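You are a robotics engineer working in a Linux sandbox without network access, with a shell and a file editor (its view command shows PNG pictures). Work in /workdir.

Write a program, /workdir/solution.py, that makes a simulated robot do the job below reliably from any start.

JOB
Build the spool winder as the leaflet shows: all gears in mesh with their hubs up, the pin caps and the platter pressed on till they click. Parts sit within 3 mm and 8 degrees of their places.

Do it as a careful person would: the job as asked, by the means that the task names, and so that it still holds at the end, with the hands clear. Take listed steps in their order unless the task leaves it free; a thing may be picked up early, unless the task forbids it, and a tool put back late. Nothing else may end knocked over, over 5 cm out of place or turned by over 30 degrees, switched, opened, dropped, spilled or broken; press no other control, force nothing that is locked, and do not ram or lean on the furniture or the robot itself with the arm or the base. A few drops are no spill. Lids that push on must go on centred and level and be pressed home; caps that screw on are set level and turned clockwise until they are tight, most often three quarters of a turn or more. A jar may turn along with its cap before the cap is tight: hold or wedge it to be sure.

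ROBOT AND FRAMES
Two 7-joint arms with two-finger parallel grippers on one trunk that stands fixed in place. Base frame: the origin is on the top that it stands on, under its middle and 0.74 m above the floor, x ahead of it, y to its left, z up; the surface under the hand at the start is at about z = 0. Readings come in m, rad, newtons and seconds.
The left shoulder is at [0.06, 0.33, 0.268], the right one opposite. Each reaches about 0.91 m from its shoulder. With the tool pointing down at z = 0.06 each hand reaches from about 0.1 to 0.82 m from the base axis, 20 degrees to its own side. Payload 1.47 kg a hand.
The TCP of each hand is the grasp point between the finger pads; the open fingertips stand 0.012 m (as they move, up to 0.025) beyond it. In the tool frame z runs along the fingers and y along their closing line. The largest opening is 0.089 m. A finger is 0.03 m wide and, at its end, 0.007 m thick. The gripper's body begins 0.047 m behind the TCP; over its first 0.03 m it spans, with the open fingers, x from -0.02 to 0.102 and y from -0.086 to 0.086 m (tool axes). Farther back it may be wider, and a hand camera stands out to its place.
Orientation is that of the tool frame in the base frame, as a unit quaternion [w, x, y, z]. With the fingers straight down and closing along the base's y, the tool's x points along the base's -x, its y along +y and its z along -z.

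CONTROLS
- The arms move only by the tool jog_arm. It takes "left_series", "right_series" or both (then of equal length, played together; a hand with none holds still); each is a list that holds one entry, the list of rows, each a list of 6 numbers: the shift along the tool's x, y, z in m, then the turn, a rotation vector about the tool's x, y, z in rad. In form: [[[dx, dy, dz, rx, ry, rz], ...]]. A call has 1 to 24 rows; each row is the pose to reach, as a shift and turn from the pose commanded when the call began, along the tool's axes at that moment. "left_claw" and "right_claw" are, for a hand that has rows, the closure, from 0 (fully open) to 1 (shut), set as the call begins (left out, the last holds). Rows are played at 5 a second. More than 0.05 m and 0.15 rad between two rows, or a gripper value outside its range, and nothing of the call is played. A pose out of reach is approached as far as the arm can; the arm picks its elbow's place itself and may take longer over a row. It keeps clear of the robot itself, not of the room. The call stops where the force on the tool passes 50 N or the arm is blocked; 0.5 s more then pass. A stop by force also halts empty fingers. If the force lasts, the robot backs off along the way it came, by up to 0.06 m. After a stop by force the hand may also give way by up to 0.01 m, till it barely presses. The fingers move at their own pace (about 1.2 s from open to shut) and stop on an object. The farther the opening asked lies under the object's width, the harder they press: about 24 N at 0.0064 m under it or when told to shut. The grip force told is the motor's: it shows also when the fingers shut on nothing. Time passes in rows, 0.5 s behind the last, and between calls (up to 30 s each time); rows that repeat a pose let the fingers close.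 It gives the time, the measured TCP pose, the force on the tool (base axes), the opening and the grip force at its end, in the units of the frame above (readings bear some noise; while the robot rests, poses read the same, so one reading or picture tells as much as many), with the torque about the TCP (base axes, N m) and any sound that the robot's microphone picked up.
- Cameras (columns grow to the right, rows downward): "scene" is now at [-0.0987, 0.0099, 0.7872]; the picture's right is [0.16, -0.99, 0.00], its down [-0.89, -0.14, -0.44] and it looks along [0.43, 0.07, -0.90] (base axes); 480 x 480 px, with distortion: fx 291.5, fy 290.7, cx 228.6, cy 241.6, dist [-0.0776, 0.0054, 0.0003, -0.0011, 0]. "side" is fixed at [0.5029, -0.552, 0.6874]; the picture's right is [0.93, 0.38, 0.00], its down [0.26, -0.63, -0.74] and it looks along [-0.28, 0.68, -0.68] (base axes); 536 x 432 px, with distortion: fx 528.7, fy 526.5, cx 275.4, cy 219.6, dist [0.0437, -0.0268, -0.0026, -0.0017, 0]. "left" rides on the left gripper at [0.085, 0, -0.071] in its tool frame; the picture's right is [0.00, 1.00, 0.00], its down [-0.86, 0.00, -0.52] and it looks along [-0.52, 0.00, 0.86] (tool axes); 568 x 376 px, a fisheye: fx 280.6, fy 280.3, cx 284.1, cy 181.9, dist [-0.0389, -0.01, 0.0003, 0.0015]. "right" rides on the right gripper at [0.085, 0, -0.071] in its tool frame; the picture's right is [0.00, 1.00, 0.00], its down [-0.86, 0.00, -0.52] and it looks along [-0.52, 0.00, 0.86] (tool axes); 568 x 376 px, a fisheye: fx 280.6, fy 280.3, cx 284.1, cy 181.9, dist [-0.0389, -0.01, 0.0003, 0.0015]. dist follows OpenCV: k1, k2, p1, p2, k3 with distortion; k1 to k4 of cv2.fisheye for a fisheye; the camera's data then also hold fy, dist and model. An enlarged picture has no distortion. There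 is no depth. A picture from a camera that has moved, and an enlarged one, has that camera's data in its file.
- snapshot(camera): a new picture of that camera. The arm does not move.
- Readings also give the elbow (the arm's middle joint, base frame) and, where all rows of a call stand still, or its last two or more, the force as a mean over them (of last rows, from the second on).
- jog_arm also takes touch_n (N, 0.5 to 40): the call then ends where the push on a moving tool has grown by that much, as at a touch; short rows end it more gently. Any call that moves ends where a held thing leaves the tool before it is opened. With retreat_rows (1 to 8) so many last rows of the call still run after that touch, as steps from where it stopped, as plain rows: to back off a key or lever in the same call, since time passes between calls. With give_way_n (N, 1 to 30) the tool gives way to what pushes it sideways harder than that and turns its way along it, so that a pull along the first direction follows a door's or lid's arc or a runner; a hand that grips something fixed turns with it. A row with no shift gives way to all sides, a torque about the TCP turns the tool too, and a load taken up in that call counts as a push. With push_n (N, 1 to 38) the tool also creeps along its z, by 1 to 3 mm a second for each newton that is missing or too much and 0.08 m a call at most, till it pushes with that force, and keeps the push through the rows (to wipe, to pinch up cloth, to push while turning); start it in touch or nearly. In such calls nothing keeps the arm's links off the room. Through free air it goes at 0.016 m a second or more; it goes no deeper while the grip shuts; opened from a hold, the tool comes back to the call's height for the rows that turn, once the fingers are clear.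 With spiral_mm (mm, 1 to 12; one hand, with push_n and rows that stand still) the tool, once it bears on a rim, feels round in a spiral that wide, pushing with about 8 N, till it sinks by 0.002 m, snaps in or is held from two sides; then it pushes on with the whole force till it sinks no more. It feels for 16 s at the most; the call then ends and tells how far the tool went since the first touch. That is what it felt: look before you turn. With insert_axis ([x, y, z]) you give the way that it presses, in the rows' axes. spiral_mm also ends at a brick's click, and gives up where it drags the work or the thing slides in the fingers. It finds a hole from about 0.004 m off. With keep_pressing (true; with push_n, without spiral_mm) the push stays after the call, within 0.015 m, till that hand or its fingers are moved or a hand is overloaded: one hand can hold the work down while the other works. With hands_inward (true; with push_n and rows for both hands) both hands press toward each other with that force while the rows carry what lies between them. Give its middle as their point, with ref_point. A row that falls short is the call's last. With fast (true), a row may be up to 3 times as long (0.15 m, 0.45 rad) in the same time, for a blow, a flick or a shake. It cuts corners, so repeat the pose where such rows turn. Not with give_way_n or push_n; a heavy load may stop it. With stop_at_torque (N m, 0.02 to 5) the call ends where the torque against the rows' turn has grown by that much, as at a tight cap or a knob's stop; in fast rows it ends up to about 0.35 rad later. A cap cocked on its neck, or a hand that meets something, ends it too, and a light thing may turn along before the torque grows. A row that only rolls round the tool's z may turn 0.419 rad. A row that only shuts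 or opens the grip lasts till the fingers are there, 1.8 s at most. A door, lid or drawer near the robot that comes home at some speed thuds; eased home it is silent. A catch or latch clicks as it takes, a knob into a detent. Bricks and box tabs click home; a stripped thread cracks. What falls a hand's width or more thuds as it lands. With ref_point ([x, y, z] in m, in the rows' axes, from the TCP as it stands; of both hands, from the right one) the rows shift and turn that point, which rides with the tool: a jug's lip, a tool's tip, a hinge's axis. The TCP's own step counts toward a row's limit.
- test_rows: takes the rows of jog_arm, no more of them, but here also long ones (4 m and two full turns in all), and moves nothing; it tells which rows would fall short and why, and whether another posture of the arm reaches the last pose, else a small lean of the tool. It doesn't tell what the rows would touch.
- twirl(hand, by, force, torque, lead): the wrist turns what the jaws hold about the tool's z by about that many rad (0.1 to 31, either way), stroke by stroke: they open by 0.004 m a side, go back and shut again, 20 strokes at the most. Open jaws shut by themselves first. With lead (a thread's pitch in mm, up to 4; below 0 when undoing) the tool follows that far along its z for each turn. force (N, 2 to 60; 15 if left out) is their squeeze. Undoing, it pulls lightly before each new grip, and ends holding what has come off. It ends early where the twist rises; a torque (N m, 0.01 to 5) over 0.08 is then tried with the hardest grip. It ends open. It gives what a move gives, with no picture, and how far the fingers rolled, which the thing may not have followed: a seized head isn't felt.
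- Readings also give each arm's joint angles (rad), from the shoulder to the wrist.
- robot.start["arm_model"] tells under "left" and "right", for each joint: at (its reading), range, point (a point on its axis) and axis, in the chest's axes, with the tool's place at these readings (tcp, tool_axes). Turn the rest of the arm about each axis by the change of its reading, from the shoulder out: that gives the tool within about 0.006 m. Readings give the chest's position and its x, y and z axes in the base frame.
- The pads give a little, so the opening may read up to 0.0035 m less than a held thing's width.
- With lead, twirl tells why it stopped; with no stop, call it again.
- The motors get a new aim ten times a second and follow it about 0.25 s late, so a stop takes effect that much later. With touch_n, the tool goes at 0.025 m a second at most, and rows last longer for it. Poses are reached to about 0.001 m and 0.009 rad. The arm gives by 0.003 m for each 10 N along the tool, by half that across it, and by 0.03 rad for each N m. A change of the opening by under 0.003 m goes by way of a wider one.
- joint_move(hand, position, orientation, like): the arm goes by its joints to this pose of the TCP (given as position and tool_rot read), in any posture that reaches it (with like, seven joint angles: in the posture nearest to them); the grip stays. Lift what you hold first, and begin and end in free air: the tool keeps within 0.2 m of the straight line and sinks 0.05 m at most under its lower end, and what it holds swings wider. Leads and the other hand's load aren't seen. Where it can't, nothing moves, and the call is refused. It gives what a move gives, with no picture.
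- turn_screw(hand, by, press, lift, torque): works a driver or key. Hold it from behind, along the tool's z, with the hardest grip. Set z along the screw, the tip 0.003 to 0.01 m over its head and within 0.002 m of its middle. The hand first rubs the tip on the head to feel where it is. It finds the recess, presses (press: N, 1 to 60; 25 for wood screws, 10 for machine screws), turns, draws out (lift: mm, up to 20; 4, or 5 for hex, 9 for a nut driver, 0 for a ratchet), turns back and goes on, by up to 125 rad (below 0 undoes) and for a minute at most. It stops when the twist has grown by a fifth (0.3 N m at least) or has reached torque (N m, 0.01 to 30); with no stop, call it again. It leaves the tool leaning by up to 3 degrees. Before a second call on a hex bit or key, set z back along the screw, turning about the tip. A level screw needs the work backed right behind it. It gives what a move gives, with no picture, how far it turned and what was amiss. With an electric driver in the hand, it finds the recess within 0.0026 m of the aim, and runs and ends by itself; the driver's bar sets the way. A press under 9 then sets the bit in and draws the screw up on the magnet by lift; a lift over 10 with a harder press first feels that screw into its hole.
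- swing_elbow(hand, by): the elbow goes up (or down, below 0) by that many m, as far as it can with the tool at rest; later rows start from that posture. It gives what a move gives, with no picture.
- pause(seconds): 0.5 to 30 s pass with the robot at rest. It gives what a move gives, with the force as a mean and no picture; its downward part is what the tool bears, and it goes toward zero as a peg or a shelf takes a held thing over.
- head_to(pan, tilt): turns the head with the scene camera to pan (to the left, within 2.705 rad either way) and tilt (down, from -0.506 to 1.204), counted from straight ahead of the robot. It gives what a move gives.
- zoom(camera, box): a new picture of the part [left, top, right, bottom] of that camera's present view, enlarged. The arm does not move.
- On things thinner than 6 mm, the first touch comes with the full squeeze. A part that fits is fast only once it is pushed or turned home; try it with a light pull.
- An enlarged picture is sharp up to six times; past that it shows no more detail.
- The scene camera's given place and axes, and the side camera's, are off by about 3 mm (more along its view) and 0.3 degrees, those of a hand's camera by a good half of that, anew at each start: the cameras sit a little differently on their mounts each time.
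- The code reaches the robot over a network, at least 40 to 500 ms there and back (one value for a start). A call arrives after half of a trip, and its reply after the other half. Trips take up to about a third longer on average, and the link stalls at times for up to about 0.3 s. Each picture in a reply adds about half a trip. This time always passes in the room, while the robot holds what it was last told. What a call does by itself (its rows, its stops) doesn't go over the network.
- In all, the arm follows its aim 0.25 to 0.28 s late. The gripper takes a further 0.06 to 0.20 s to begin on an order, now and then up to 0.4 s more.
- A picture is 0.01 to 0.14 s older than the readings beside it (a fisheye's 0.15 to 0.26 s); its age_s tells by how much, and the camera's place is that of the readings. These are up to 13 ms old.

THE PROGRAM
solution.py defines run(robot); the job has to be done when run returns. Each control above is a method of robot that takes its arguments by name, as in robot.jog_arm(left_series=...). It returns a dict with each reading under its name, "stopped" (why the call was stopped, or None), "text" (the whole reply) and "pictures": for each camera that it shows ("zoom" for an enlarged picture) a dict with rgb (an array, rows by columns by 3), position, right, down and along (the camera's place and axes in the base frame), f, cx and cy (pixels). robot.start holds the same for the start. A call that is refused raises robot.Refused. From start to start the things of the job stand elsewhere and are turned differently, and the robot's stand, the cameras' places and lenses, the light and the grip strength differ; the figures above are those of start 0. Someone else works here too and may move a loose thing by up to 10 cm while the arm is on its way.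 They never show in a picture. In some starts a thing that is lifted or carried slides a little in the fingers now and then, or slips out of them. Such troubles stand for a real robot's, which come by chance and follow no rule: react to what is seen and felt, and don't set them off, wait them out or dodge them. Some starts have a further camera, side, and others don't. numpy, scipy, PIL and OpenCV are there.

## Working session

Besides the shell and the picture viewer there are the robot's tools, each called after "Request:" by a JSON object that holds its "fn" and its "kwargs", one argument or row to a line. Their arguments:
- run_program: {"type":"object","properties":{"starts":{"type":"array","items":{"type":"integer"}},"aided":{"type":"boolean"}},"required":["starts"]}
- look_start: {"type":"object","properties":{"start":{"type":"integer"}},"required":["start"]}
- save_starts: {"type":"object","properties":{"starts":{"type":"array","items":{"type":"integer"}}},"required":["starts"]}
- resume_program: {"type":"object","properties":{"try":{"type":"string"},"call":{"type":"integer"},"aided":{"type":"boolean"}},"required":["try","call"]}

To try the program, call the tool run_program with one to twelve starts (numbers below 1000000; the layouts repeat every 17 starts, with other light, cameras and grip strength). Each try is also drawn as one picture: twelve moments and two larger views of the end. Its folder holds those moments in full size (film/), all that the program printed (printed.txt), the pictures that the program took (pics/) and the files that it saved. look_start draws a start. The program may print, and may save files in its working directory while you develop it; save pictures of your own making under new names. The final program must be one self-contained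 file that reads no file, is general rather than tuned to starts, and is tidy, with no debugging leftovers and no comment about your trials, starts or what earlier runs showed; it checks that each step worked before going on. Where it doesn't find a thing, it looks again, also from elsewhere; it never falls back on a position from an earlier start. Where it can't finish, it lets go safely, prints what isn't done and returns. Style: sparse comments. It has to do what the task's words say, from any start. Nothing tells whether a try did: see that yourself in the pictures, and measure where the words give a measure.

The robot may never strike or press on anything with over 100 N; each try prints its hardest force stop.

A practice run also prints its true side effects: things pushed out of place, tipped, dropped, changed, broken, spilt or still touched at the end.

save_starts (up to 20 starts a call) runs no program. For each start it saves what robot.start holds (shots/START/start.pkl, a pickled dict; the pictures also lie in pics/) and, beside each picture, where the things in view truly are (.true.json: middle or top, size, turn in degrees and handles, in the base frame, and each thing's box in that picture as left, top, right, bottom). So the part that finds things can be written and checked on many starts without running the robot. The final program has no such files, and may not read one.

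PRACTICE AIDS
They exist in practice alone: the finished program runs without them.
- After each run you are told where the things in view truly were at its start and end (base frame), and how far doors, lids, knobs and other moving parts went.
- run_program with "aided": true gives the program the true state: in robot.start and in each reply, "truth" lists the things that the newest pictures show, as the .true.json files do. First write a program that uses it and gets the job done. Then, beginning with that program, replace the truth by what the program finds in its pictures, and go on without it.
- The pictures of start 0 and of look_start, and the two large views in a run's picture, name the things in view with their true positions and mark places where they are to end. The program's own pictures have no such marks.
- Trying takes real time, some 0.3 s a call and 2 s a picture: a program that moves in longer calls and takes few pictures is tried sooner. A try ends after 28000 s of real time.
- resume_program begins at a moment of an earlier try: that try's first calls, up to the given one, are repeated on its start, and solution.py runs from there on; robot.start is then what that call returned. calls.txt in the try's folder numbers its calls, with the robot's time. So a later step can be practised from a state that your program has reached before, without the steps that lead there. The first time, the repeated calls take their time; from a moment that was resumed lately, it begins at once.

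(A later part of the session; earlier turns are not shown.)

```bash
cd /workdir && cat src/00_head.py src/10_shapes.py src/20_fit.py
```

```text
"""Builds the spool winder: sun gear, bushes, planets, pin caps, ring gear, platter."""

from collections import namedtuple
from contextlib import suppress
from itertools import islice, product

import cv2
import numpy as np
from scipy.spatial import ConvexHull
from scipy.spatial.distance import cdist
from scipy.spatial.transform import Rotation

MM = 0.001
X, Y, Z = np.eye(3)


class Trouble(Exception):
    """A step did not work."""


# ---------------------------------------------------------------- poses (4 x 4)


def wrap(angle, period=2 * np.pi):
    return (angle + period / 2) % period - period / 2


def norm(v):
    return np.linalg.norm(v, axis=-1)


def heading(angle):
    return np.stack([np.cos(angle), np.sin(angle), np.zeros_like(angle)], -1)


def bearing(v):
    return np.arctan2(v[..., 1], v[..., 0])


def shift(v):
    pose = np.eye(4)
    pose[:3, 3] = v
    return pose


def turn(rotvec):
    pose = np.eye(4)
    pose[:3, :3] = cv2.Rodrigues(np.asarray(rotvec, float))[0]
    return pose


def turn_about(point, rotvec):
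    return shift(point) @ turn(rotvec) @ shift(-point)


def inverse(pose):
    out = np.eye(4)
    out[:3, :3] = pose[:3, :3].T
    out[:3, 3] = -pose[:3, 3] @ pose[:3, :3]
    return out


def apply(pose, points):
    return points @ pose[:3, :3].T + pose[:3, 3]


def origin(pose):
    return pose[:3, 3].copy()


def rotvec_of(pose):
    return Rotation.from_matrix(pose[:3, :3]).as_rotvec()


def yaw_of(pose):
    return bearing(pose[:3, 0])


def tilt_of(pose):
    return np.arccos(np.clip(pose[2, 2], -1, 1))


def upright(point, yaw=0.0):
    return shift(point) @ turn(Z * yaw)


def downward(point, yaw, pitch=0.0):
    """Tool pose with the fingers down and the hand camera on the side that yaw points to."""
    return upright(point, yaw) @ turn(X * np.pi) @ turn(Y * pitch)


# ---------------------------------------------------------------- shapes (given in mm)


def along_line(a, b, step):
    n = max(1, round(norm(b - a) / step))
    points = a + np.outer((np.arange(n) + 0.5) / n, b - a)
    return np.hstack([points, np.tile((b - a) / norm(b - a), (n, 1))])


class Lathe:
    """A turned solid, from its (radius, height) outline."""

    CELL = 0.1 * MM

    def __init__(self, outline, centre=(0, 0, 0)):
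        self.outline = np.array(outline) * MM
        self.centre = np.array(centre, float)
        cells = np.round(self.outline / self.CELL).astype(np.int32)
        section = np.zeros(cells.max(0)[::-1] + 3, np.uint8)
        self.section = cv2.erode(cv2.fillPoly(section, [cells], 1), np.ones((3, 3))) > 0
        self.section[0] = False

    def edges(self, eye, step):
        eye, found = eye - self.centre, []
        for (r, z), (r1, z1) in zip(self.outline, np.roll(self.outline, -1, 0)):
            if r > 0:
                a = np.linspace(0, 2 * np.pi, max(16, round(2 * np.pi * r / step)), endpoint=False)
                found.append(np.hstack([heading(a) * r + Z * z, heading(a + np.pi / 2)]))
            if z1 > z and r > 0:
                cos = (r + (r1 - r) * (eye[2] - z) / (z1 - z)) / (norm(eye[:2]) + 1e-9)
                for side in (1, -1) if abs(cos) < 1 else ():
                    out = heading(bearing(eye) + side * np.arccos(cos))
                    found.append(along_line(out * r + Z * z, out * r1 + Z * z1, step))
        return np.vstack(found) + np.r_[self.centre, 0, 0, 0]

    def contains(self, points):
        points = (points - self.centre) / self.CELL
        row = np.clip(points[:, 2] + 0.5, 0, self.section.shape[0] - 1)
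        column = np.minimum(np.hypot(points[:, 0], points[:, 1]) + 0.5, self.section.shape[1] - 1)
        return self.section[row.astype(int), column.astype(int)]


class Block:
    """A convex solid, repeated count times round the z axis."""

    def __init__(self, corners, count=1):
        hull = ConvexHull(np.array(list(corners)) * MM)
        self.planes, self.pitch = np.unique(hull.equations.round(6), axis=0), 2 * np.pi / count
        sharp = [
            hull.points[np.intersect1d(hull.simplices[i], hull.simplices[j])]
            for i, neighbours in enumerate(hull.neighbors)
            for j in neighbours
            if i < j and hull.equations[i, :3] @ hull.equations[j, :3] < 0.8
        ]
        self.lines = [apply(turn(Z * k * self.pitch), line) for k in range(count) for line in sharp]
        self.samples = {}

    def edges(self, _eye, step):
        if step not in self.samples:
            self.samples[step] = np.vstack([along_line(a, b, step) for a, b in self.lines])
        return self.samples[step]

    def contains(self, points):
        folded = heading(wrap(bearing(points), self.pitch)) * norm(points[:, :2])[:, None] + points * Z
        return (folded @ self.planes[:, :3].T + self.planes[:, 3] < -0.05 * MM).all(1)


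class Slab:
    """A square block with a rounded rim, which shows a sharp edge only where it turns from the eye."""

    def __init__(self, half, height, rounding):
        self.core, self.rounding = np.array([half - rounding, 0, height - rounding]), rounding

    def edges(self, eye, step):
        found = []
        for side in (turn(Z * k * np.pi / 2) for k in range(4)):
            sight = self.core - apply(inverse(side), eye)
            if sight[0] > -self.rounding:
                middle = self.core + self.rounding * np.cross(sight, Y) / norm(sight[::2])
                found.append(along_line(*apply(side, middle + np.outer((-1, 1), Y * self.core[0])), step))
        return np.vstack(found)

    def contains(self, points):
        return (abs(points) < self.core[[0, 0, 2]] + self.rounding / 2).all(1)


class Shape:
    """A rigid thing that stands on z = 0 and looks the same after a turn by pitch.

    bulk lists the (radius, height) of cylinders that enclose it. hold tells how it is gripped: the
    width between the pads, the height of the fingertips and their distance from its axis.
    """

    def __init__(self, name, pieces, bulk, hold, count=0):
        self.name, self.pieces, self.bulk = name, pieces, np.array(bulk) * MM
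        self.radius, self.height = self.bulk.max(0)
        self.grip_width, self.grip_height, self.grip_offset = np.array(hold) * MM
        self.pitch = 2 * np.pi / count if count else 0.0
        self.middle = Z * self.height / 2
        self.reach = np.hypot(self.radius, self.height / 2)

    def edges(self, pose, eye, screens=()):
        """Points and tangents, in the shape's frame, of the edges that show from eye."""
        local = apply(inverse(pose), eye)
        edges = np.vstack([piece.edges(local, min(self.radius / 12, 2.5 * MM)) for piece in self.pieces])
        for shape, at in [(self, pose), *screens]:
            edges = edges[~shape.hides(at, apply(pose, edges[:, :3]), eye)]
        return edges

    def hides(self, pose, points, eye):
        points, eye = apply(inverse(pose), points), apply(inverse(pose), eye)
        rays = (eye - points) / norm(eye - points)[:, None]
        nearest = ((self.middle - points) * rays).sum(1)
        hidden = norm(points + rays * np.maximum(nearest, 0)[:, None] - self.middle) < self.reach
        depth = np.maximum(nearest[hidden, None] - self.reach, 0.3 * MM) + 2 * self.reach * np.linspace(0, 1, 60) ** 1.5
        probes = (points[hidden, None] + rays[hidden, None] * depth[..., None]).reshape(-1, 3)
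        inside = (probes[:, 2] > 0) & (probes[:, 2] < self.height) & (norm(probes[:, :2]) < self.radius)
        inside[inside] = np.any([piece.contains(probes[inside]) for piece in self.pieces], 0)
        hidden[hidden] = inside.reshape(depth.shape).any(1)
        return hidden


def tube(bore, radius, low, high, bevel):
    return Lathe([(bore, low), (radius, low), (radius, high - bevel), (radius - bevel, high),
                  (bore + bevel, high), (bore, high - bevel)])


def teeth(flank, count, eaves, ridge):
    """Teeth with a roof-shaped top, from the (radius, half width) points of a flank."""
    corners = [(r, side * w, z) for r, w in flank for side in (1, -1) for z in (0, eaves)]
    return Block(corners + [(flank[0][0], 0, ridge), (flank[-1][0], 0, ridge)], count)


def gear(name, bore, hub):
    body = Lathe([(hub, 0), (11.6, 0), (11.6, 8.3), (10.9, 9), (hub, 9)])
    pieces = [tube(bore, hub, 9, 19, 0.7), body, teeth([(10.5, 1), (14.8, 1.4), (17.25, 0.45)], 12, 7.3, 9.1)]
    return Shape(name, pieces, [(17.5, 9), (hub, 19)], (2 * hub, 11, 0), 12)


DECK, DECK_HALF, PIN_TOP = 54 * MM, 66 * MM, 81 * MM
PINS = heading(np.radians([60, 180, 300])) * 30 * MM

BASE = Shape("base", [Slab(DECK_HALF, DECK, 2 * MM), Lathe([(0, 54), (2.5, 54), (2.5, 70.6), (1.5, 72), (0, 72)]),
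                      *[Lathe([(0, 54), (4, 54), (4, 79), (2.7, 81), (0, 81)], pin) for pin in PINS]],
             [(94, 54), (34, 81)], (8, 60, 30), 1)
SUN = gear("sun gear", 2.85, 8)
PLANET = gear("planet gear", 6.35, 10.5)
BUSH = Shape("bush", [tube(4.4, 5.9, 0, 20, 0.4)], [(6, 20)], (12, 10, 0))
CAP = Shape("pin cap", [Lathe([(0, 0), (9, 0), (9, 8.75), (9, 10.75), (8, 12), (0, 12)])], [(9, 12)], (18, 3, 0))
RING = Shape("ring gear", [tube(47.9, 53.6, 0, 34, 0.7), teeth([(43.15, 1.2), (48.2, 2.15)], 36, 8.2, 10.75)],
             [(54, 34)], (8, 20, 49.5), 36)
PLATTER = Shape("platter", [Lathe([(43.75, 6.5), (61, 6.5), (61, 9), (43.75, 9)]),
                            Lathe([(0, 9), (25, 9), (25, 40), (20.7, 48), (0, 48)]),
                            Block(product((20, 45), (-5, 5), (6.5, 9)), 6)],
                [(61, 9), (25, 48)], (50, 18, 0), 6)


# ---------------------------------------------------------------- fitting shapes to pictures

CONTRAST = 0.1


class View:
    """An enlarged picture; screens are the (shape, pose) of things that may hide others in it."""

    def __init__(self, picture, pose, screens=()):
        self.rgb, self.pose, self.screens = np.asarray(picture["rgb"]), pose, list(screens)
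        self.focal, self.centre = picture["f"], np.array([picture["cx"], picture["cy"]])
        self.log = np.log(self.rgb.astype(np.float32) + 12)
        self.slopes = {}

    def project(self, points):
        local = apply(inverse(self.pose), points)
        return local[..., :2] / np.maximum(local[..., 2:], MM) * self.focal + self.centre

    def on_level(self, pixels, z):
        """Where the rays through these pixels meet the height z."""
        flat = (np.asarray(pixels, float) - self.centre) / self.focal
        rays = np.concatenate([flat, np.ones_like(flat[..., :1])], -1) @ self.pose[:3, :3].T
        return origin(self.pose) + rays * (z - self.pose[2, 3]) / np.minimum(rays[..., 2:], -1e-3)

    def shows(self, pixels, border=4):
        return ((pixels > border) & (pixels < np.array(self.rgb.shape[1::-1]) - 1 - border)).all(-1)

    def pixel_size(self, point):
        return max(apply(inverse(self.pose), point)[2], 0.02) / self.focal

    def slope(self, blur):
        """Colour gradient along columns and rows, scaled to the height of a step edge."""
        if blur not in self.slopes:
            smooth = cv2.GaussianBlur(self.log, (0, 0), blur)
            self.slopes[blur] = [cv2.Sobel(smooth, -1, *d, scale=0.31 * np.hypot(blur, 1)) for d in ((1, 0), (0, 1))]
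        return self.slopes[blur]

    def outline(self, shape, pose):
        """The visible edge points of a shape, with their pixels and their normals in the picture."""
        edges = shape.edges(pose, origin(self.pose), [s for s in self.screens if not same_thing(s, shape, pose)])
        pixels = self.project(apply(pose, edges[:, :3]))
        ahead = self.project(apply(pose, edges[:, :3] + 0.1 * MM * edges[:, 3:])) - pixels
        normals = ahead[:, ::-1] * [1, -1] / (norm(ahead)[:, None] + 1e-12)
        seen = self.shows(pixels)
        return edges[seen, :3], pixels[seen], normals[seen]


def same_thing(screen, shape, pose):
    return screen[0] is shape and norm(origin(screen[1]) - origin(pose)) < 1.4 * shape.radius


def camera_pose(picture):
    pose = shift(picture["position"])
    pose[:3, :3] = Rotation.from_matrix(np.array([picture[k] for k in ("right", "down", "along")]).T).as_matrix()
    return pose


def sample(image, pixels):
    return cv2.remap(image, pixels.astype(np.float32), None, cv2.INTER_LINEAR)


def search(view, shape, pose, span, swing=0.0, ways=(X, Y)):
    """The pose within span along two ways, and within swing about its axis, whose outline fits best."""
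    size = view.pixel_size(origin(pose))
    blur = round(max(1.2, span / size / 10), 1)
    gx, gy = view.slope(blur)
    power = (gx * gx + gy * gy).sum(2) + CONTRAST**2
    lie = np.dstack([(gx * gx - gy * gy).sum(2) / power, 2 * (gx * gy).sum(2) / power])
    steps = np.linspace(-span, span, 2 * int(np.ceil(span / size / blur)) + 1)
    moves = np.array(list(product(steps, steps)))
    turns = int(min(8, np.ceil(swing * shape.radius / size / blur / 1.5)))
    best = (-1, pose)
    for angle in np.linspace(-swing, swing, 2 * turns + 1):
        trial = pose @ turn(Z * angle)
        points, pixels, normals = view.outline(shape, trial)
        if len(points) < 20:
            continue
        flow = np.array([view.project(apply(trial, points) + way * MM) - pixels for way in ways]) / MM
        seen = sample(lie, pixels + np.tensordot(moves, flow, 1))
        wanted = np.stack([normals[:, 0] ** 2 - normals[:, 1] ** 2, 2 * normals.prod(1)], 1)
        scores = seen.reshape(len(moves), -1) @ wanted.ravel().astype(np.float32) / len(points)
        if scores.max() > best[0]:
            best = (scores.max(), shift(moves[scores.argmax()] @ np.array(ways)) @ trial)
    if blur > 2.5:
        return search(view, shape, best[1], 2 * blur * size, min(swing, 3 * blur * size / shape.radius), ways)
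    return best[1]


def match_edges(view, shape, pose, reach):
    """Pairs each outline point with the picture's nearest edge; the weights tell how clear that is."""
    points, pixels, normals = view.outline(shape, pose)
    if len(points) < 20:
        return points, pixels, normals, np.zeros(len(points))
    offsets = np.arange(-reach - 0.5, reach + 1, 0.5)
    gx, gy = (sample(g, pixels[:, None] + normals[:, None] * offsets[:, None]) for g in view.slope(1.0))
    nx, ny = normals.T[:, :, None, None]
    across, along = norm(gx * nx + gy * ny), norm(gx * ny - gy * nx)[:, 1:-1]
    before, here, after = across[:, :-2], across[:, 1:-1], across[:, 2:]
    clear = np.maximum(here**2 - 4 * along**2, 0) / (here**2 + CONTRAST**2) * (here >= before) * (here > after)
    peak = offsets[1:-1] + 0.25 * np.clip((after - before) / np.maximum(2 * here - before - after, 1e-6), -1, 1)
    pick = np.arange(len(points)), (clear * np.exp(-1.5 * (peak / reach) ** 2)).argmax(1)
    return points, pixels + normals * peak[pick][:, None], normals, clear[pick]


def refine(view, shape, pose, spread):
    """Least-squares fit; spread tells how far the pose may be off along and about x, y and z.

    Returns the pose and the share of the outline that lies on edges.
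    """
    pivot, x = apply(pose, shape.middle), np.zeros(6)

    def posed(x):
        move = x * spread
        return shift(move[:3]) @ turn_about(pivot, move[3:]) @ pose

    def misses(x):
        return ((view.project(apply(posed(x), points)) - pixels) * normals).sum(1)

    for reach in (4, 3, 2, 2):
        points, pixels, normals, clear = match_edges(view, shape, posed(x), reach)
        for _ in range(3):
            miss = misses(x)
            slopes = np.array([misses(x + 0.01 * unit) - miss for unit in np.eye(6)]) / 0.01
            weighted = slopes * clear / (1 + (3 * miss / reach) ** 2) / 10
            x = x - np.linalg.solve(weighted @ slopes.T + np.eye(6), weighted @ miss + x)
    return posed(x), (clear * np.exp(-0.5 * (misses(x) / 1.2) ** 2)).sum() / max(len(clear), 20)


def leeway(shape, across=3 * MM, height=0.0, tilt=0.0):
    return np.array([across, across, height, tilt, tilt, 0.1 if shape.pitch else 0])


def locate(view, shape, pose, span, swing=None, height=0.3 * MM):
    """Finds a resting thing near a pose; returns its pose and the quality of the fit."""
    pose = search(view, shape, pose, span, shape.pitch / 2 if swing is None else swing)
    return refine(view, shape, pose, leeway(shape, height=height))
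```

```bash
cd /workdir && cat src/30_kin.py src/40_arm.py src/50_bench.py
```

```text
# ---------------------------------------------------------------- the arms' build

UPPER_ARM, FOREARM, HAND = np.array([[0.0525, 0, 0.293], [-0.0775, 0, 0.3425], [-0.076, 0, 0.2468]])
LOWEST = np.array([-3.054, -2.025, -3.054, -0.052, -3.054, -1.658, -3.054])
HIGHEST = np.array([3.054, 2.059, 3.054, 3.159, 3.054, 3.107, 3.054])
CAMERA = shift([0.085, 0, -0.071]) @ turn(-Y * 0.5436) @ turn(Z * np.pi / 2)
PARKED = np.array([0, -0.95, 0, 2.0, 0, 1.55, 0])
WIDEST = 0.089
LINK_BALLS = [MM * np.array([(0, 0, 100, 70), (20, 0, 200, 70), (52, 0, 293, 95)]),
              MM * np.array([(-70, 0, 90, 65), (-77, 0, 180, 55), (-77, 0, 260, 60), (-77, 0, 342, 70)]),
              MM * np.array([(-76, 0, -10, 55), (-76, 0, 60, 52)])]


def fingertip(opening):
    """How far the fingertips stand beyond the TCP."""
    return np.interp(opening, [0, 0.02, 0.05, 0.07, WIDEST], [0.0235, 0.0235, 0.021, 0.0175, 0.012])


def postures(shoulder, pose):
    """Joint angles that reach a tool pose, a row for each way to swing the wrist round; nan if there are none."""
    swing, branch = np.array(list(product(np.radians(np.arange(-160, 161, 20)), (1, -1)))).T
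    q7 = wrap(bearing(origin(pose) - shoulder) - bearing(pose[:3, 1]) - np.pi / 2 + swing)
    wrist = Rotation.from_matrix(pose[:3, :3]) * Rotation.from_rotvec(np.outer(np.pi - q7, Z))
    span = origin(pose) - wrist.apply(HAND) - shoulder
    cos4 = (norm(span) ** 2 - norm(UPPER_ARM) ** 2 - norm(FOREARM) ** 2) / (2 * norm(UPPER_ARM) * norm(FOREARM))
    q4 = np.arccos(np.clip(cos4, -1, 1)) + np.arctan2(*UPPER_ARM[::2]) - np.arctan2(*FOREARM[::2])
    in_forearm = Rotation.from_rotvec(np.outer(-q4, Y)).apply(UPPER_ARM) + FOREARM
    in_wrist = wrist.inv().apply(span)
    cos6 = in_forearm[:, 2] / norm(in_wrist[:, ::2])
    q6 = wrap(np.arctan2(-in_wrist[:, 0], in_wrist[:, 2]) + branch * np.arccos(np.clip(cos6, -1, 1)))
    q5 = wrap(bearing(in_forearm) - bearing(Rotation.from_rotvec(np.outer(q6, Y)).apply(in_wrist)))
    upper = (wrist * Rotation.from_euler("YZY", -np.c_[q6, q5, q4])).as_matrix()
    lean = np.where(upper[:, 2, :1] > 0, -1, 1)
    q2 = lean[:, 0] * np.arccos(np.clip(upper[:, 2, 2], -1, 1))
    q = np.c_[bearing(lean * upper[:, :, 2]), q2, -bearing(-lean * upper[:, 2]), q4, q5, q6, q7]
    q[(abs(cos4) > 1) | (abs(cos6) > 1) | (q < LOWEST + 0.06).any(1) | (q > HIGHEST - 0.06).any(1)] = np.nan
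    return q


def hand_balls(opening):
    """Balls (x, y, z, radius) that cover the hand, in the tool's frame."""
    y, tip = opening / 2 / MM, fingertip(opening) / MM
    half = [(x, y + 4, tip - z, 4.5) for x in (-11, 0, 11) for z in (4, 14, 25, 36)]
    half += [(0, y + 7.5, tip - z, 8) for z in (15, 27, 39)]
    half += [(0, y + 22, tip - 55, 16), (0, 43 + 0.62 * y, -58, 16), (0, 22, -84, 36), (0, 18, -130, 42),
             (89, 10, -83, 24), (50, 10, -115, 22), (-32, 10, -101, 28)]
    return np.vstack([half, np.multiply(half, [1, -1, 1, 1])]) * MM


def links(shoulder, q):
    """Poses (posture, 4, 4) of the upper arm, the forearm, the wrist and the tool."""
    upper = Rotation.from_euler("ZYZ", q[:, :3])
    fore = upper * Rotation.from_euler("Y", q[:, 3:4])
    wrist = fore * Rotation.from_euler("ZY", q[:, 4:6])
    tool = wrist * Rotation.from_euler("Z", q[:, 6:] - np.pi)
    poses = np.tile(shift(shoulder), (4, len(q), 1, 1))
    poses[..., :3, :3] = [frame.as_matrix() for frame in (upper, fore, wrist, tool)]
    poses[1:, :, :3, 3] += np.cumsum([upper.apply(UPPER_ARM), fore.apply(FOREARM), wrist.apply(HAND)], 0)
    return poses


def tool_pose(shoulder, joints):
    return links(shoulder, joints[None])[3, 0]


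def arm_balls(shoulder, q, hand):
    """Centres (posture, ball, xyz) and radii of balls that cover an arm, from the shoulder out."""
    balls = [*LINK_BALLS, hand]
    centres = [link[:, None, :3, 3] + b[:, :3] @ link[:, :3, :3].swapaxes(1, 2) for link, b in zip(links(shoulder, q), balls)]
    return np.concatenate(centres, 1), np.vstack(balls)[:, 3]


def strain(q):
    """How awkward postures are: near a joint's limit, stretched out or with the elbow swung aside."""
    limits = np.exp(-np.minimum(q - LOWEST, HIGHEST - q) / 0.15).sum(-1)
    return 3 * limits + 4 * np.exp(-(q[:, 3] - 0.4) / 0.2) + 0.8 * q[:, 4] ** 2 + (np.sin(q[:, 1]) * q[:, 2]) ** 2


# ---------------------------------------------------------------- obstacles, as distances from points


def outside(excess):
    return norm(np.maximum(excess, 0)) + np.minimum(excess.max(-1), 0)


def post(foot, radius, height):
    return lambda p: outside(np.stack([norm(p[..., :2] - foot[:2]) - radius, p[..., 2] - foot[2] - height], -1))


def box(pose, low, high):
    def distance(p):
        local = apply(inverse(pose), p)
        return outside(np.maximum(low - local, local - high))
    return distance


def cluster(centres, radii):
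    return lambda p: (cdist(p.reshape(-1, 3), centres) - radii).min(1).reshape(p.shape[:-1])


def column(shoulder):
    return post(shoulder * (1, 1, 0), 0.066, 0.34)


def parked_arm(shoulder):
    centres, radii = arm_balls(shoulder, PARKED[None], np.array([(0.02, 0, -0.07, 0.11)]))
    return [column(shoulder), cluster([*centres[0], shoulder - Y * 0.07], np.r_[radii, 0.066])]


MAST = [post(np.zeros(3), 0.05, 0.08), box(np.eye(4), (-0.1, -0.03, 0.08), (0.085, 0.03, 0.11)),
        box(np.eye(4), (-0.2, -0.025, 0.1), (0.02, 0.025, 0.7)), box(np.eye(4), (-0.25, -0.08, 0.7), (0, 0.08, 1))]
TABLE = box(np.eye(4), (-1, -2, -1), (2, 2, 0))


# ---------------------------------------------------------------- cameras and arms


class Camera:
    def __init__(self, robot, name):
        self.robot, self.name, self.lens = robot, name, robot.start["pictures"][name]
        self.pose = camera_pose(self.lens)

    def frame(self, point, radius):
        """The box of the camera's picture that holds a ball, or None if its middle is out of view."""
        local = apply(inverse(self.pose), point)
        angle = np.arctan2(norm(local[:2]), local[2])
        spread = angle if self.lens.get("model") == "fisheye" else np.tan(angle)
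        spread *= 1 + self.lens.get("dist", [0])[0] * spread**2
        middle = self.lens["f"] * spread * heading(bearing(local))[:2] + (self.lens["cx"], self.lens["cy"])
        half = self.lens["f"] * radius / (norm(local) if self.lens.get("model") == "fisheye" else local[2])
        size = np.shape(self.lens["rgb"])[1::-1]
        if angle > 1.1 or (middle < 0).any() or (middle > size).any():
            return None
        return [int(v) for v in (*np.maximum(middle - half, 0), *np.minimum(middle + half, size))]

    def look(self, point, radius, screens=()):
        frame = self.frame(point, radius)
        if frame is None:
            raise Trouble(f"the {self.name} camera does not see the place")
        picture = self.robot.zoom(camera=self.name, box=frame)["pictures"]["zoom"]
        pose = camera_pose(picture)
        pose[:3, 3] = origin(self.pose)
        return View(picture, pose, screens)


class Arm:
    """One arm; load is the part that it holds and grasp that part's pose in the tool's frame."""

    def __init__(self, robot, side):
        self.robot, self.side, self.camera = robot, side, Camera(robot, side)
        self.shoulder = np.array([0.06, 0.33 if side == "left" else -0.33, 0.268])
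        self.senses = np.array([-1, 1, -1, 1, -1, 1, -1]) if side == "left" else np.ones(7)
        self.load = self.grasp = None
        self.height_error = 0.0
        self.read(robot.start)
        self.aim = self.pose

    def read(self, reply):
        self.pose = shift(reply[f"{self.side}_position"])
        self.pose[:3, :3] = Rotation.from_quat(np.roll(reply[f"{self.side}_tool_rot"], -1)).as_matrix()
        self.joints = self.senses * reply[f"{self.side}_joint angles"]
        self.opening = reply[f"{self.side}_gripper_width"]
        self.stopped, self.text = reply["stopped"], reply["text"]
        self.camera.pose = shift(-Z * self.height_error) @ self.pose @ CAMERA

    def swing(self, joints):
        goal = tool_pose(self.shoulder, joints)
        quaternion = np.roll(Rotation.from_matrix(goal[:3, :3]).as_quat(), 1)
        try:
            self.read(self.robot.joint_move(hand=self.side, position=origin(goal).tolist(),
                                            orientation=quaternion.tolist(), like=(self.senses * joints).tolist()))
        except self.robot.Refused as refusal:
            raise Trouble(f"the {self.side} arm could not move: {refusal}") from None
        self.aim = goal if self.is_at(goal) else self.pose
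        self.expect(goal)
        if norm(np.diff(links(self.shoulder, np.array([joints, self.joints]))[..., 3], axis=1)).max() > 0.04:
            raise Trouble(f"the {self.side} arm took another posture")

    def jog(self, goal=None, step=0.03, rest=0, opening=None, **options):
        """Goes straight to a pose, then stands still for some rows."""
        goal = self.aim if goal is None else goal
        way = inverse(self.aim) @ goal
        row = np.r_[origin(way), rotvec_of(way)]
        count = int(np.clip(np.ceil(max(norm(row[:3]) / step, norm(row[3:]) / 0.1)), 1, 24 - rest))
        options[f"{self.side}_series"] = [[(row * min(1, (k + 1) / count)).tolist() for k in range(count + rest)]]
        if opening is not None:
            options[f"{self.side}_claw"] = float(np.clip(1 - opening / WIDEST, 0, 1))
        try:
            self.read(self.robot.jog_arm(**options))
        except self.robot.Refused as refusal:
            raise Trouble(f"the {self.side} arm could not move: {refusal}") from None
        self.aim = goal if self.is_at(goal) and not self.stopped and "push_n" not in options else self.pose

    def move(self, goal, **options):
        self.jog(goal, **options)
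        if not self.stopped and not self.is_at(goal):
            self.jog(goal, **options)
        self.expect(goal)

    def is_at(self, goal):
        miss = inverse(goal) @ self.pose
        return norm(origin(miss)) < 4 * MM and norm(rotvec_of(miss)) < 0.04

    def expect(self, goal):
        if not self.is_at(goal):
            raise Trouble(f"the {self.side} hand did not get to its place: {self.stopped or 'out of reach'}")

    def fingers(self):
        """Shape and pose of the fingers, for what they hide."""
        half = self.opening / 2 / MM
        pads = Block(product((half + 0.5, half + 10), (-15, 15), (0, 45)), 2)
        pose = self.pose @ shift(Z * fingertip(self.opening)) @ turn(X * np.pi) @ turn(Z * np.pi / 2)
        return Shape("fingers", [pads], [(half + 18, 45)], (0, 0, 0)), pose


# ---------------------------------------------------------------- what stands where, and ways round it

HOVER = 0.17
LONGEST_LEG = np.array([0.9, 0.7, 0.9, 0.8, 0.8, 0.8, 1.3])  # longer joint moves may take another way


class Part:
    def __init__(self, shape, pose):
        self.shape, self.pose = shape, pose

    def obstacles(self):
        if self.shape is BASE:
            deck = box(self.pose, (-DECK_HALF, -DECK_HALF, 0), (DECK_HALF, DECK_HALF, DECK))
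            plug = box(self.pose, (0, -0.05, 0), (DECK_HALF + 10 * MM, 0.05, 0.04))
            return [deck, plug] + [post(pin, 4 * MM, PIN_TOP) for pin in apply(self.pose, PINS)]
        if tilt_of(self.pose) > 0.2:
            return [cluster([apply(self.pose, self.shape.middle)], self.shape.reach)]
        return [post(origin(self.pose), radius, height) for radius, height in self.shape.bulk]


Stance = namedtuple("Stance", "cost arm goal joints")


class Bench:
    """The arms and the things on the table. The poses of fitted parts are kept in the base's frame."""

    def __init__(self, robot):
        self.arms = [Arm(robot, "left"), Arm(robot, "right")]
        self.room, self.base, self.loose, self.fitted = [], None, [], []
        self.random = np.random.default_rng(0)

    def things(self):
        built = [Part(part.shape, self.base.pose @ part.pose) for part in self.fitted]
        return self.loose + built + ([self.base] if self.base else [])

    def gaps(self, arm, q, hand, ignore=None):
        """The room (obstacle, posture) left round an arm, in units of a comfortable distance."""
        obstacles = [TABLE, *MAST, *self.room, *parked_arm(arm.shoulder * (1, -1, 1))]
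        obstacles += [o for thing in self.things() if thing is not ignore for o in thing.obstacles()]
        centres, radii = arm_balls(arm.shoulder, q, hand)
        own_foot = column(arm.shoulder)(centres)
        own_foot[:, :4] = 1
        distances = np.array([own_foot] + [obstacle(centres) for obstacle in obstacles])
        return ((distances - radii) / (3 * MM + radii / 4)).min(-1)

    def stance(self, arm, goals, opening, ignore=None, whim=0.0):
        """The easiest of some tool poses to come down to, with the joint angles from which to do so."""
        options = []
        for goal in goals:
            low, high = postures(arm.shoulder, goal), postures(arm.shoulder, above(goal))
            options += [(goal, a, b) for a, b in zip(low, high) if abs(a - b)[3:].max() < 1]
        if not options:
            return Stance(np.inf, arm, None, None)
        goals, low, high = map(np.array, zip(*options))
        cost = strain(low) + strain(high) + 0.1 * norm(high - arm.joints) + whim * self.random.random(len(goals))
        for q in (low, high):
            gaps = self.gaps(arm, q, hand_balls(opening), ignore)
            cost += np.where(gaps > 0, 6 * np.exp(-abs(gaps)), np.inf).sum(0)
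        return Stance(cost.min(), arm, goals[cost.argmin()], high[cost.argmin()])

    def routes(self, arm, goal):
        """Yields lists of postures that lead clear of everything to a goal."""
        hand = hand_balls(arm.opening)
        if arm.load:
            shape = arm.load.shape
            rim = heading(np.arange(12) * np.pi / 6) * max(shape.radius - 0.01, 0) + Z * 0.01
            hand = np.vstack([hand, np.c_[apply(arm.grasp, rim), np.full(12, 0.012)]])
        needed = np.minimum(self.gaps(arm, np.array([arm.joints, goal]), hand).min(1) - 0.1, 1)

        def clear(a, b):
            path = np.linspace(a, b, 3 + int(abs(a - b).max() / 0.06))
            return (self.gaps(arm, path, hand).min(1) > needed).all()

        if clear(arm.joints, goal):
            yield [goal]
        for spread in np.linspace(0, 1, 150):
            blend = self.random.dirichlet([1, 1, 1]) @ [arm.joints, goal, PARKED]
            via = np.clip(blend + self.random.normal(0, spread, 7), LOWEST + 0.2, HIGHEST - 0.2)
            if clear(arm.joints, via) and clear(via, goal):
                yield [via, goal]

    def travel(self, arm, goal):
        for route in islice(self.routes(arm, goal), 5):
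            with suppress(Trouble):
                for corner in route:
                    legs = int(np.ceil((abs(corner - arm.joints) / LONGEST_LEG).max()))
                    for joints in np.linspace(arm.joints, corner, legs + 1)[1:]:
                        arm.swing(joints)
                return
        raise Trouble(f"no way was found for the {arm.side} arm")

    def park(self, arm):
        if abs(arm.joints - PARKED).max() > 0.1:
            self.travel(arm, PARKED)

    def approach(self, stance):
        self.park(self.arms[stance.arm is self.arms[0]])
        self.travel(stance.arm, stance.joints)

    def look(self, arm, point, radius):
        screens = [(thing.shape, thing.pose) for thing in self.things()] + [arm.fingers()]
        if arm.load:
            screens.append((arm.load.shape, arm.pose @ arm.grasp))
        return arm.camera.look(point, radius, screens)


def above(goal):
    return goal @ shift(-Z * (HOVER - goal[2, 3]))
```

```bash
cd /workdir && cat dev/log.py dev/phys.py dev/t.py tools/lib.py tools/balls.py tools/vw.py tools/lay.py tools/cam.py tools/mont.py
```

```text
# ======== dev logging
import pickle, re, time, traceback
np.set_printoptions(precision=2, suppress=True, linewidth=200)
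LOGF = None; VIEWS = []; NOW = [0]; CALLS = [0]
def note(*a):
    global LOGF
    if LOGF is None: LOGF = open("log.txt", "w")
    print("%4d %5.0f" % (CALLS[0], NOW[0]), *a, file=LOGF, flush=True)
def ps(p): return "(%.1f %.1f %.1f y%.1f t%.1f)" % (*(origin(p) * 1e3), np.degrees(yaw_of(p)), np.degrees(tilt_of(p)))
class Spy:
    def __init__(s, robot): s._r = robot; s.start = robot.start; s.Refused = robot.Refused; s.truth = robot.start.get("truth")
    def __getattr__(s, name):
        def call(**kw):
            CALLS[0] += 1
            try: r = getattr(s._r, name)(**kw)
            except s._r.Refused as e: note(name, "REFUSED", e, np.array(kw.get("like", 0))); raise
            if "truth" in r: s.truth = r["truth"]
            NOW[0] = r.get("time_s", NOW[0])
            side = kw.get("hand") or ("left" if "left_series" in kw else "right")
            if side + "_position" in r:
                rows = kw.get(side + "_series", [[[]]])[0]
                extra = {k: v for k, v in r.items() if not k.startswith(("left_", "right_", "chest", "head")) and k not in ("text", "truth", "pictures", "stopped", "time_s")}
                extra.update({k: v for k, v in r.items() if k.startswith(side) and "joints allow" not in k and "mean" not in k and k.split("_", 1)[-1] not in ("position", "tool_rot", "contact_force", "ft_torque", "gripper_width", "finger_force", "joint angles", "elbow")})
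                note("  ", name[:5], side[0], len(rows), np.array(rows[-1][:3]) * 1e3, {k: round(v, 2) for k, v in kw.items() if isinstance(v, (int, float))} or "", "->", np.array(r[side + "_position"]) * 1e3, "F", r[side + "_contact_force"], "w", r[side + "_gripper_width"], r[side + "_finger_force"], "q", np.array(r[side + "_joint angles"]).round(1), r["stopped"] or "", extra or "")
                s.last = r
            return r
        return call
_refine = refine
def refine(view, shape, pose, spread):
    out, q = _refine(view, shape, pose, spread)
    if not hasattr(view, "marks"): view.marks = []; view.call = CALLS[0]; VIEWS.append(view)
    view.marks.append((shape.name, out, q, view.outline(shape, out)[1], view.pose))
    for v in VIEWS[:-12]: v.slopes.clear()
    if view.call and len(view.marks) < 12 and not QUIET[0]: note("   fit", shape.name, ps(out), "q%.2f" % q)
    return out, q
QUIET = [False]
def dump():
    pickle.dump([dict(call=v.call, png=cv2.imencode(".png", v.rgb[..., ::-1])[1] if SAVE_PNG else cv2.imencode(".jpg", v.rgb[..., ::-1], [1, 95])[1], pose=v.pose, f=v.focal, cx=v.centre[0], cy=v.centre[1], marks=v.marks, screens=[(s.name, s.radius, p) for s, p in v.screens]) for v in VIEWS], open("views.pkl", "wb"))
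SAVE_PNG = False
_run = globals().get("run")
def run(robot):
    try: (globals().get("main") or _run)(Spy(robot))
    except Exception: traceback.print_exc(); note(traceback.format_exc())
    finally: dump(); print("calls", CALLS[0], "time", NOW[0], "cpu %.0f" % time.process_time())

NAMES = {"winder base": BASE, "sun gear": SUN, "bronze bush": BUSH, "planet gear": PLANET, "pin cap": CAP, "ring gear": RING, "spool platter": PLATTER}
def seed(bench, robot):
    for t in robot.start["truth"]:
        if t["name"] in NAMES:
            sh = NAMES[t["name"]]; p = upright([*t["centre"][:2], 0], np.radians(t["yaw"] - 90))
            if sh is BASE: bench.base = Part(sh, p @ shift(-X * .0045))
            elif t["centre"][2] < .04: bench.loose.append(Part(sh, p))
    for t in robot.start["truth"]:
        if t["name"] in NAMES and t["foot_top_z"][0] > .045:
            bench.fitted.append(Part(NAMES[t["name"]], inverse(bench.base.pose) @ upright([*t["centre"][:2], t["foot_top_z"][0]])))
    bench.room = [box(np.eye(4), (-1, .55, 0), (2, 2, 2)), box(shift([.55, .16, 0]) @ turn(Y * .6), (0, -.22, 0), (.2, .22, .33))]
def tell(robot, name):
    for t in robot.truth or []:
        if NAMES.get(t["name"]) and t["centre"][2] > .04 and (name is None or NAMES[t["name"]] in (name, BASE)): note("   TRUE", t["name"], t["centre"], t["yaw"], t["tilt"], t["foot_top_z"])
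def grips(part):
    sh = part.shape
    return [downward(origin(part.pose) + Z * (sh.grip_height + fingertip(sh.grip_width)), yaw) @ shift(Y * side * sh.grip_offset) for yaw in np.radians(np.arange(0, 360, 15)) for side in ((1, -1) if sh.grip_offset else (1,))]
def in_hand(bench, arm):
    sh = arm.load.shape
    view = bench.look(arm, apply(arm.pose @ arm.grasp, sh.middle), sh.reach + .008)
    tool = arm.pose
    view.pose = inverse(tool) @ view.pose; view.screens = [(s, inverse(tool) @ p) for s, p in view.screens]
    note("  prior", ps(arm.grasp))
    g = search(view, sh, arm.grasp, .003, sh.pitch / 4, (X, Y))
    g1, q = refine(view, sh, g, leeway(sh, .002, .002, .05))
    g, q = refine(view, sh, g, leeway(sh, .002, .0002, .005))
    arm.grasp = g1 if sh.radius > .03 else g
def see_base(bench, arm, span=.006):
    view = bench.look(arm, apply(bench.base.pose, Z * DECK), .1 + span)
    p, q = locate(view, BASE, bench.base.pose, span, .04, .002)
    if q < .3:
        view = bench.look(arm, apply(bench.base.pose, Z * DECK), .2); p, q = locate(view, BASE, bench.base.pose, .1, .3, .002)
    arm.looks = getattr(arm, "looks", 0) + 1; d = p[2, 3] / arm.looks
    arm.height_error += d; view.pose = shift(-Z * d) @ view.pose; arm.camera.pose = shift(-Z * d) @ arm.camera.pose
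    p[2, 3] = 0
    bench.base.pose = refine(view, BASE, p, leeway(BASE))[0]; note("  height", arm.height_error * 1e3)
    return view
def main(robot):
    bench = Bench(robot); seed(bench, robot)
    seats = [(SUN, Z * DECK)] + [(BUSH, p + Z * DECK) for p in PINS] + [(PLANET, p + Z * DECK) for p in PINS] + [(CAP, p + Z * .074) for p in PINS] + [(RING, Z * DECK), (PLATTER, Z * .082)]
    for sh, seat in seats[len(bench.fitted):]:
        part = next(p for p in bench.loose if p.shape is sh); note("=====", sh.name)
        opening = sh.grip_width + .012
        st = min((bench.stance(a, grips(part), opening, part) for a in bench.arms), key=lambda s: s.cost); arm = st.arm
        note("stance", st.cost, ps(st.goal), st.joints)
        assert st.cost < 1e3; bench.approach(st)
        view = bench.look(arm, apply(part.pose, sh.middle), sh.reach + .02)
        part.pose, q = locate(view, sh, part.pose, .008)
        if q < .3:
            view = bench.look(arm, apply(part.pose, sh.middle), sh.reach + .11); part.pose, q = locate(view, sh, part.pose, .1)
        part.pose[2, 3] = 0
        goal = min(grips(part), key=lambda g: abs(g - st.goal).sum())
        arm.move(shift(Z * (sh.height - sh.grip_height + .006)) @ goal, opening=opening, step=.02)
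        arm.move(goal, step=.004, touch_n=5)
        arm.jog(opening=0)
        arm.load, arm.grasp = part, inverse(arm.pose) @ part.pose; bench.loose.remove(part)
        arm.move(above(goal))
        def goals():
            yaw = 0
            if sh in (PLANET, RING):
                yaw = np.radians(15) - yaw_of(bench.fitted[0].pose)
            if sh is RING:
                yaw = np.radians(5) + np.angle(sum(np.exp(12j * yaw_of(p.pose)) for p in bench.fitted if p.shape is PLANET)) / 36
            return [bench.base.pose @ upright(seat, yaw + a) @ inverse(arm.grasp) for a in np.arange(0, 6.28, sh.pitch if sh.pitch and sh is not SUN else np.pi / 12)]
        st = bench.stance(arm, goals(), sh.grip_width + .005); note("stance", st.cost, ps(st.goal), st.joints)
        assert st.cost < 1e3; bench.approach(st)
        def aim(): return min(goals(), key=lambda g: abs(g - arm.pose).sum())
        entry = {SUN: .072, RING: .086, PLATTER: .088}.get(sh, .081) - seat[2]
        for gap in (.006,):
            view = see_base(bench, arm)
            for p in bench.fitted:
                if p.shape in (SUN, PLANET) and sh in (PLANET, RING):
                    f, q = locate(view, p.shape, bench.base.pose @ p.pose, .0005)
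                    if q > .25: p.pose = upright(origin(p.pose), yaw_of(inverse(bench.base.pose) @ f))
            in_hand(bench, arm)
            arm.move(shift(Z * (entry + gap)) @ aim(), step=.008, rest=1); note("  miss", ps(inverse(aim()) @ arm.pose))
        for _ in range(3):
            z0 = arm.pose[2, 3]
            arm.jog(shift(-Z * .004) @ aim(), step=.002, touch_n=6); note("  short", ps(inverse(aim()) @ arm.pose))
            if arm.pose[2, 3] - aim()[2, 3] < .001 or z0 - arm.pose[2, 3] < .001: break
        if sh in (CAP, PLATTER):
            for f in (10, 20, 30, 38):
                arm.jog(rest=7, push_n=f); note("  short", ps(inverse(aim()) @ arm.pose))
                if "click" in arm.text: note(arm.text[:300]); break
        in_hand(bench, arm); tell(robot, sh)
        part.pose = upright(seat, yaw_of(inverse(bench.base.pose) @ arm.pose @ arm.grasp)); bench.fitted.append(part); arm.load = None
        arm.jog(opening=sh.grip_width + .005)
        arm.move(above(arm.aim), step=.015, rest=1)
        view = see_base(bench, arm); tell(robot, sh)
        f, q = refine(view, sh, bench.base.pose @ part.pose, leeway(sh, .0002, .003)); note("  seated", ps(inverse(bench.base.pose) @ f))
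    robot.snapshot(camera="scene"); tell(robot, None)

def main(robot):
    bench = Bench(robot); seed(bench, robot)
    L, R = bench.arms; rng = np.random.default_rng(1)
    def go(q, tag):
        q = np.array(q, float); q0 = R.joints; t = NOW[0]; e = ""
        try: R.swing(q)
        except Trouble as x: e = str(x)[10:40]
        bad = abs(R.joints - q).max()
        if tag: note("##", tag, q0, q, "%.2f" % bad, "%.1fs" % (NOW[0] - t), R.joints if bad > .05 else "", e)
        return bad < .2
    def creep(q):
        for _ in range(14):
            d = q - R.joints
            if abs(d).max() < .1: return
            go(R.joints + d * min(1, .6 / abs(d).max()), "")
    A = np.array([.5, -.4, 0, 2, 0, 1.3, .1]); B = np.array([0, -.5, 0, 2.5, 0, 1.14, -2.5]); C = np.array([.3, .1, 0, 1.9, 0, 1.14, 1])
    for P in (PARKED, PARKED + [.05, 0, .03, 0, .02, 0, .1], [0, -.7, 0, 1.7, 0, 1.6, 0], [0, -.5, 0, 1.3, 0, 1.8, 0], [0, -.7, 0, 1.5, 0, 2.34, 0]):
        for S in (A, A, B, C):
            creep(S); go(P, "park")
    def planar():
        q2 = rng.uniform(-.7, .2); q4 = rng.uniform(1.7, 2.05) - q2
        return np.array([rng.uniform(-.8, .8), q2, 0, q4, 0, np.pi - q2 - q4, rng.uniform(-2.6, 2.6)])
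    creep(planar())
    for _ in range(30):
        q = planar()
        if not go(q, "plan"): creep(q)
import sys,pickle,glob,time; sys.path[:0]=['/workdir/tools']
exec(compile(''.join(open(f).read() for f in sorted(glob.glob('/workdir/src/*.py'))),'/workdir/solution.py','exec'))
from mont import mont
from lay import truth
np.set_printoptions(precision=2,suppress=True,linewidth=190)
def ps(p): return "(%.1f %.1f %.1f y%.1f t%.1f)" % (*(origin(p) * 1e3), np.degrees(yaw_of(p)), np.degrees(tilt_of(p)))
def views(run):
    V={}
    for v in pickle.load(open(glob.glob('/workdir/runs/%03d_*/views.pkl'%run)[0],'rb')):
        V[v['call']]=v
    return V
def mkview(v):
    SH={s.name:s for s in (BASE,SUN,BUSH,PLANET,CAP,RING,PLATTER)}
    def sh(n,r):
        if n in SH: return SH[n]
        half=r/MM-18; return Shape("fingers",[Block(product((half+.5,half+10),(-15,15),(0,45)),2)],[(half+18,45)],(0,0,0))
    return View(dict(v,rgb=cv2.imdecode(v['png'],1)[...,::-1]),v['pose'],[(sh(n,r),p) for n,r,p in v['screens']])
import sys; sys.path[:0]=['/workdir/tools']
from lib import *
from cam import load,proj
ims=[]
for s,c in ((1,'side'),(6,'side'),(13,'side'),(14,'side'),(9,'scene'),(6,'scene'),(8,'side'),(12,'scene'),(4,'side')):
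    d=load(f'/workdir/shots/{s}/pics/000_{c}.png'); im=d['rgb'][...,::-1].copy()
    class R: start=pickle.load(open(f'/workdir/shots/{s}/start.pkl','rb'))
    for side in('left','right'):
        a=Arm(R,side); C,r=arm_balls(a.shoulder,a.joints[None],hand_balls(.089))
        for p,rr in zip(C[0],r):
            v=p-d['position']; 
            if v@d['along']<.15 or v@d['along']/norm(v)<.55: continue
            e1=np.cross(v,Z);e1/=norm(e1);e2=np.cross(v,e1);e2/=norm(e2);t=np.linspace(0,6.28,40)[:,None]
            cv2.polylines(im,[proj(d,p+rr*(np.cos(t)*e1+np.sin(t)*e2)).astype(np.int32)],True,(255,0,255) if side=='left' else (255,100,0),1)
    ims.append(im)
mont(ims,'/workdir/v/m.png',3)
import sys,pickle,glob,cv2,numpy as np,argparse
from mont import mont
p=argparse.ArgumentParser();p.add_argument('run');p.add_argument('calls',nargs='*');p.add_argument('-c',type=int,default=4);p.add_argument('-s',type=int,default=450);p.add_argument('-n',action='store_true');p.add_argument('-g',type=float,default=1.2)
a=p.parse_args()
V=pickle.load(open(glob.glob('/workdir/runs/%03d_*/views.pkl'%int(a.run))[0],'rb'))
want=set()
for c in a.calls:
    x=list(map(int,c.split('-')));want|=set(range(x[0],x[-1]+1))
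ims=[]
for v in V:
    if want and v['call'] not in want: continue
    im=cv2.imdecode(v['png'],1);k=a.s/im.shape[1];im=cv2.resize(im,None,fx=k,fy=k,interpolation=cv2.INTER_AREA if k<1 else cv2.INTER_CUBIC)
    if not a.n:
        for m in v['marks']:
            for u in m[3]: im[int((u[1]+.5)*k),int((u[0]+.5)*k)]=(255,0,255)
    cv2.putText(im,'%d '%v['call']+' '.join('%s %.2f'%(m[0][:6],m[2]) for m in v['marks'][:5]),(3,12),0,.42,(0,255,255),1);ims.append(im)
mont(ims,'/workdir/v/m.png',a.c,gain=a.g)
import json,pickle,glob,numpy as np,cv2
def truth(s):
    th={}
    for f in glob.glob(f'/workdir/shots/{s}/pics/*.true.json'):
        for t in json.load(open(f))['things']:
            th[(t['name'],tuple(t['centre']))]=t
    return list(th.values())
if __name__=="__main__":
  ims=[]
  col={'bronze bush':(0,90,150),'pin cap':(255,255,255),'planet gear':(0,100,255),'sun gear':(0,230,255),'ring gear':(255,50,0),'spool platter':(0,200,0),'winder base':(160,160,160)}
  for s in range(17):
    S=400
    im=np.full((int(0.85*S),int(1.15*S),3),50,np.uint8)
    P=lambda x,y:(int((0.72-y)*S),int((0.77-x)*S))
    for y in(.33,-.33): cv2.circle(im,P(.06,y),int(.063*S),(200,200,200),1)
    cv2.circle(im,P(0,0),int(.05*S),(200,200,200),1)
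    for t in truth(s):
        x,y,_=t['centre'];a=np.radians(t['yaw']);w,h,_=t['size']
        c=col.get(t['name'],(200,0,200))
        if t['name'] in col and t['name']!='winder base': cv2.circle(im,P(x,y),int(w/2*S+.5),c,-1)
        else:
            R=np.array([[np.cos(a),-np.sin(a)],[np.sin(a),np.cos(a)]])
            cv2.polylines(im,[np.array([P(*(R@[i*w/2,j*h/2]+[x,y])) for i,j in((1,1),(1,-1),(-1,-1),(-1,1))])],True,c,1)
    cv2.putText(im,str(s),(5,20),0,.7,(255,255,255),1); cv2.rectangle(im,(0,0),(im.shape[1]-1,im.shape[0]-1),(0,0,0),2)
    ims.append(im)
  from mont import mont
  mont(ims,'v/a.png',4)
import json,numpy as np,cv2
def load(f):
    d=json.load(open(f.replace('.png','.json'))); d['rgb']=cv2.imread(f)[...,::-1].copy(); return d
def proj(d,P):
    C=np.array([d['right'],d['down'],d['along']]); v=(np.asarray(P,float)-d['position'])@C.T
    x,y,z=v[...,0],v[...,1],v[...,2]
    if d.get('model')=='fisheye':
        r=np.hypot(x,y)+1e-12;t=np.arctan2(r,z);k=d['dist'];s=t*(1+k[0]*t**2+k[1]*t**4+k[2]*t**6+k[3]*t**8)/r;x=x*s;y=y*s
    else:
        x=x/z;y=y/z
        if d.get('model')=='radial':
            k1,k2,p1,p2,k3=d['dist'];r=x*x+y*y;s=1+k1*r+k2*r*r
            x,y=x*s+2*p1*x*y+p2*(r+2*x*x),y*s+p1*(r+2*y*y)+2*p2*x*y
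    return np.stack([d['f']*x+d['cx'],d.get('fy',d['f'])*y+d['cy']],-1)
def ortho(d,x0,x1,y0,y1,res,z=0):
    X,Y=np.meshgrid(np.arange(x1,x0,-res),np.arange(y1,y0,-res),indexing='ij')
    uv=proj(d,np.stack([X,Y,X*0+z],-1)).astype(np.float32)
    return cv2.remap(d['rgb'],uv[...,0],uv[...,1],cv2.INTER_LINEAR)
import sys, cv2, numpy as np
def mont(files, out, cols=3, size=None, rot=False, gain=1.0, label=True):
    ims=[]
    for f in files:
        im=cv2.imread(f) if isinstance(f,str) else f
        if rot: im=im[::-1,::-1].copy()
        if size: im=cv2.resize(im,(size,int(size*im.shape[0]/im.shape[1])),interpolation=cv2.INTER_AREA if size<im.shape[1] else cv2.INTER_CUBIC)
        im=np.clip(im.astype(float)*gain,0,255).astype(np.uint8)
        if label and isinstance(f,str): cv2.putText(im,f[-28:],(3,12),0,0.4,(0,255,255),1)
        ims.append(im)
    h=max(i.shape[0] for i in ims); w=max(i.shape[1] for i in ims)
    rows=(len(ims)+cols-1)//cols
    M=np.zeros((rows*h,cols*w,3),np.uint8)
    for k,i in enumerate(ims):
        M[k//cols*h:k//cols*h+i.shape[0],k%cols*w:k%cols*w+i.shape[1]]=i
    cv2.imwrite(out,M)
if __name__=="__main__":
    import argparse
    p=argparse.ArgumentParser(); p.add_argument('files',nargs='+'); p.add_argument('-o',default='/workdir/v/m.png'); p.add_argument('-c',type=int,default=3); p.add_argument('-s',type=int); p.add_argument('-r',action='store_true'); p.add_argument('-g',type=float,default=1.0)
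    a=p.parse_args(); mont(a.files,a.o,a.c,a.s,a.r,a.g)
```

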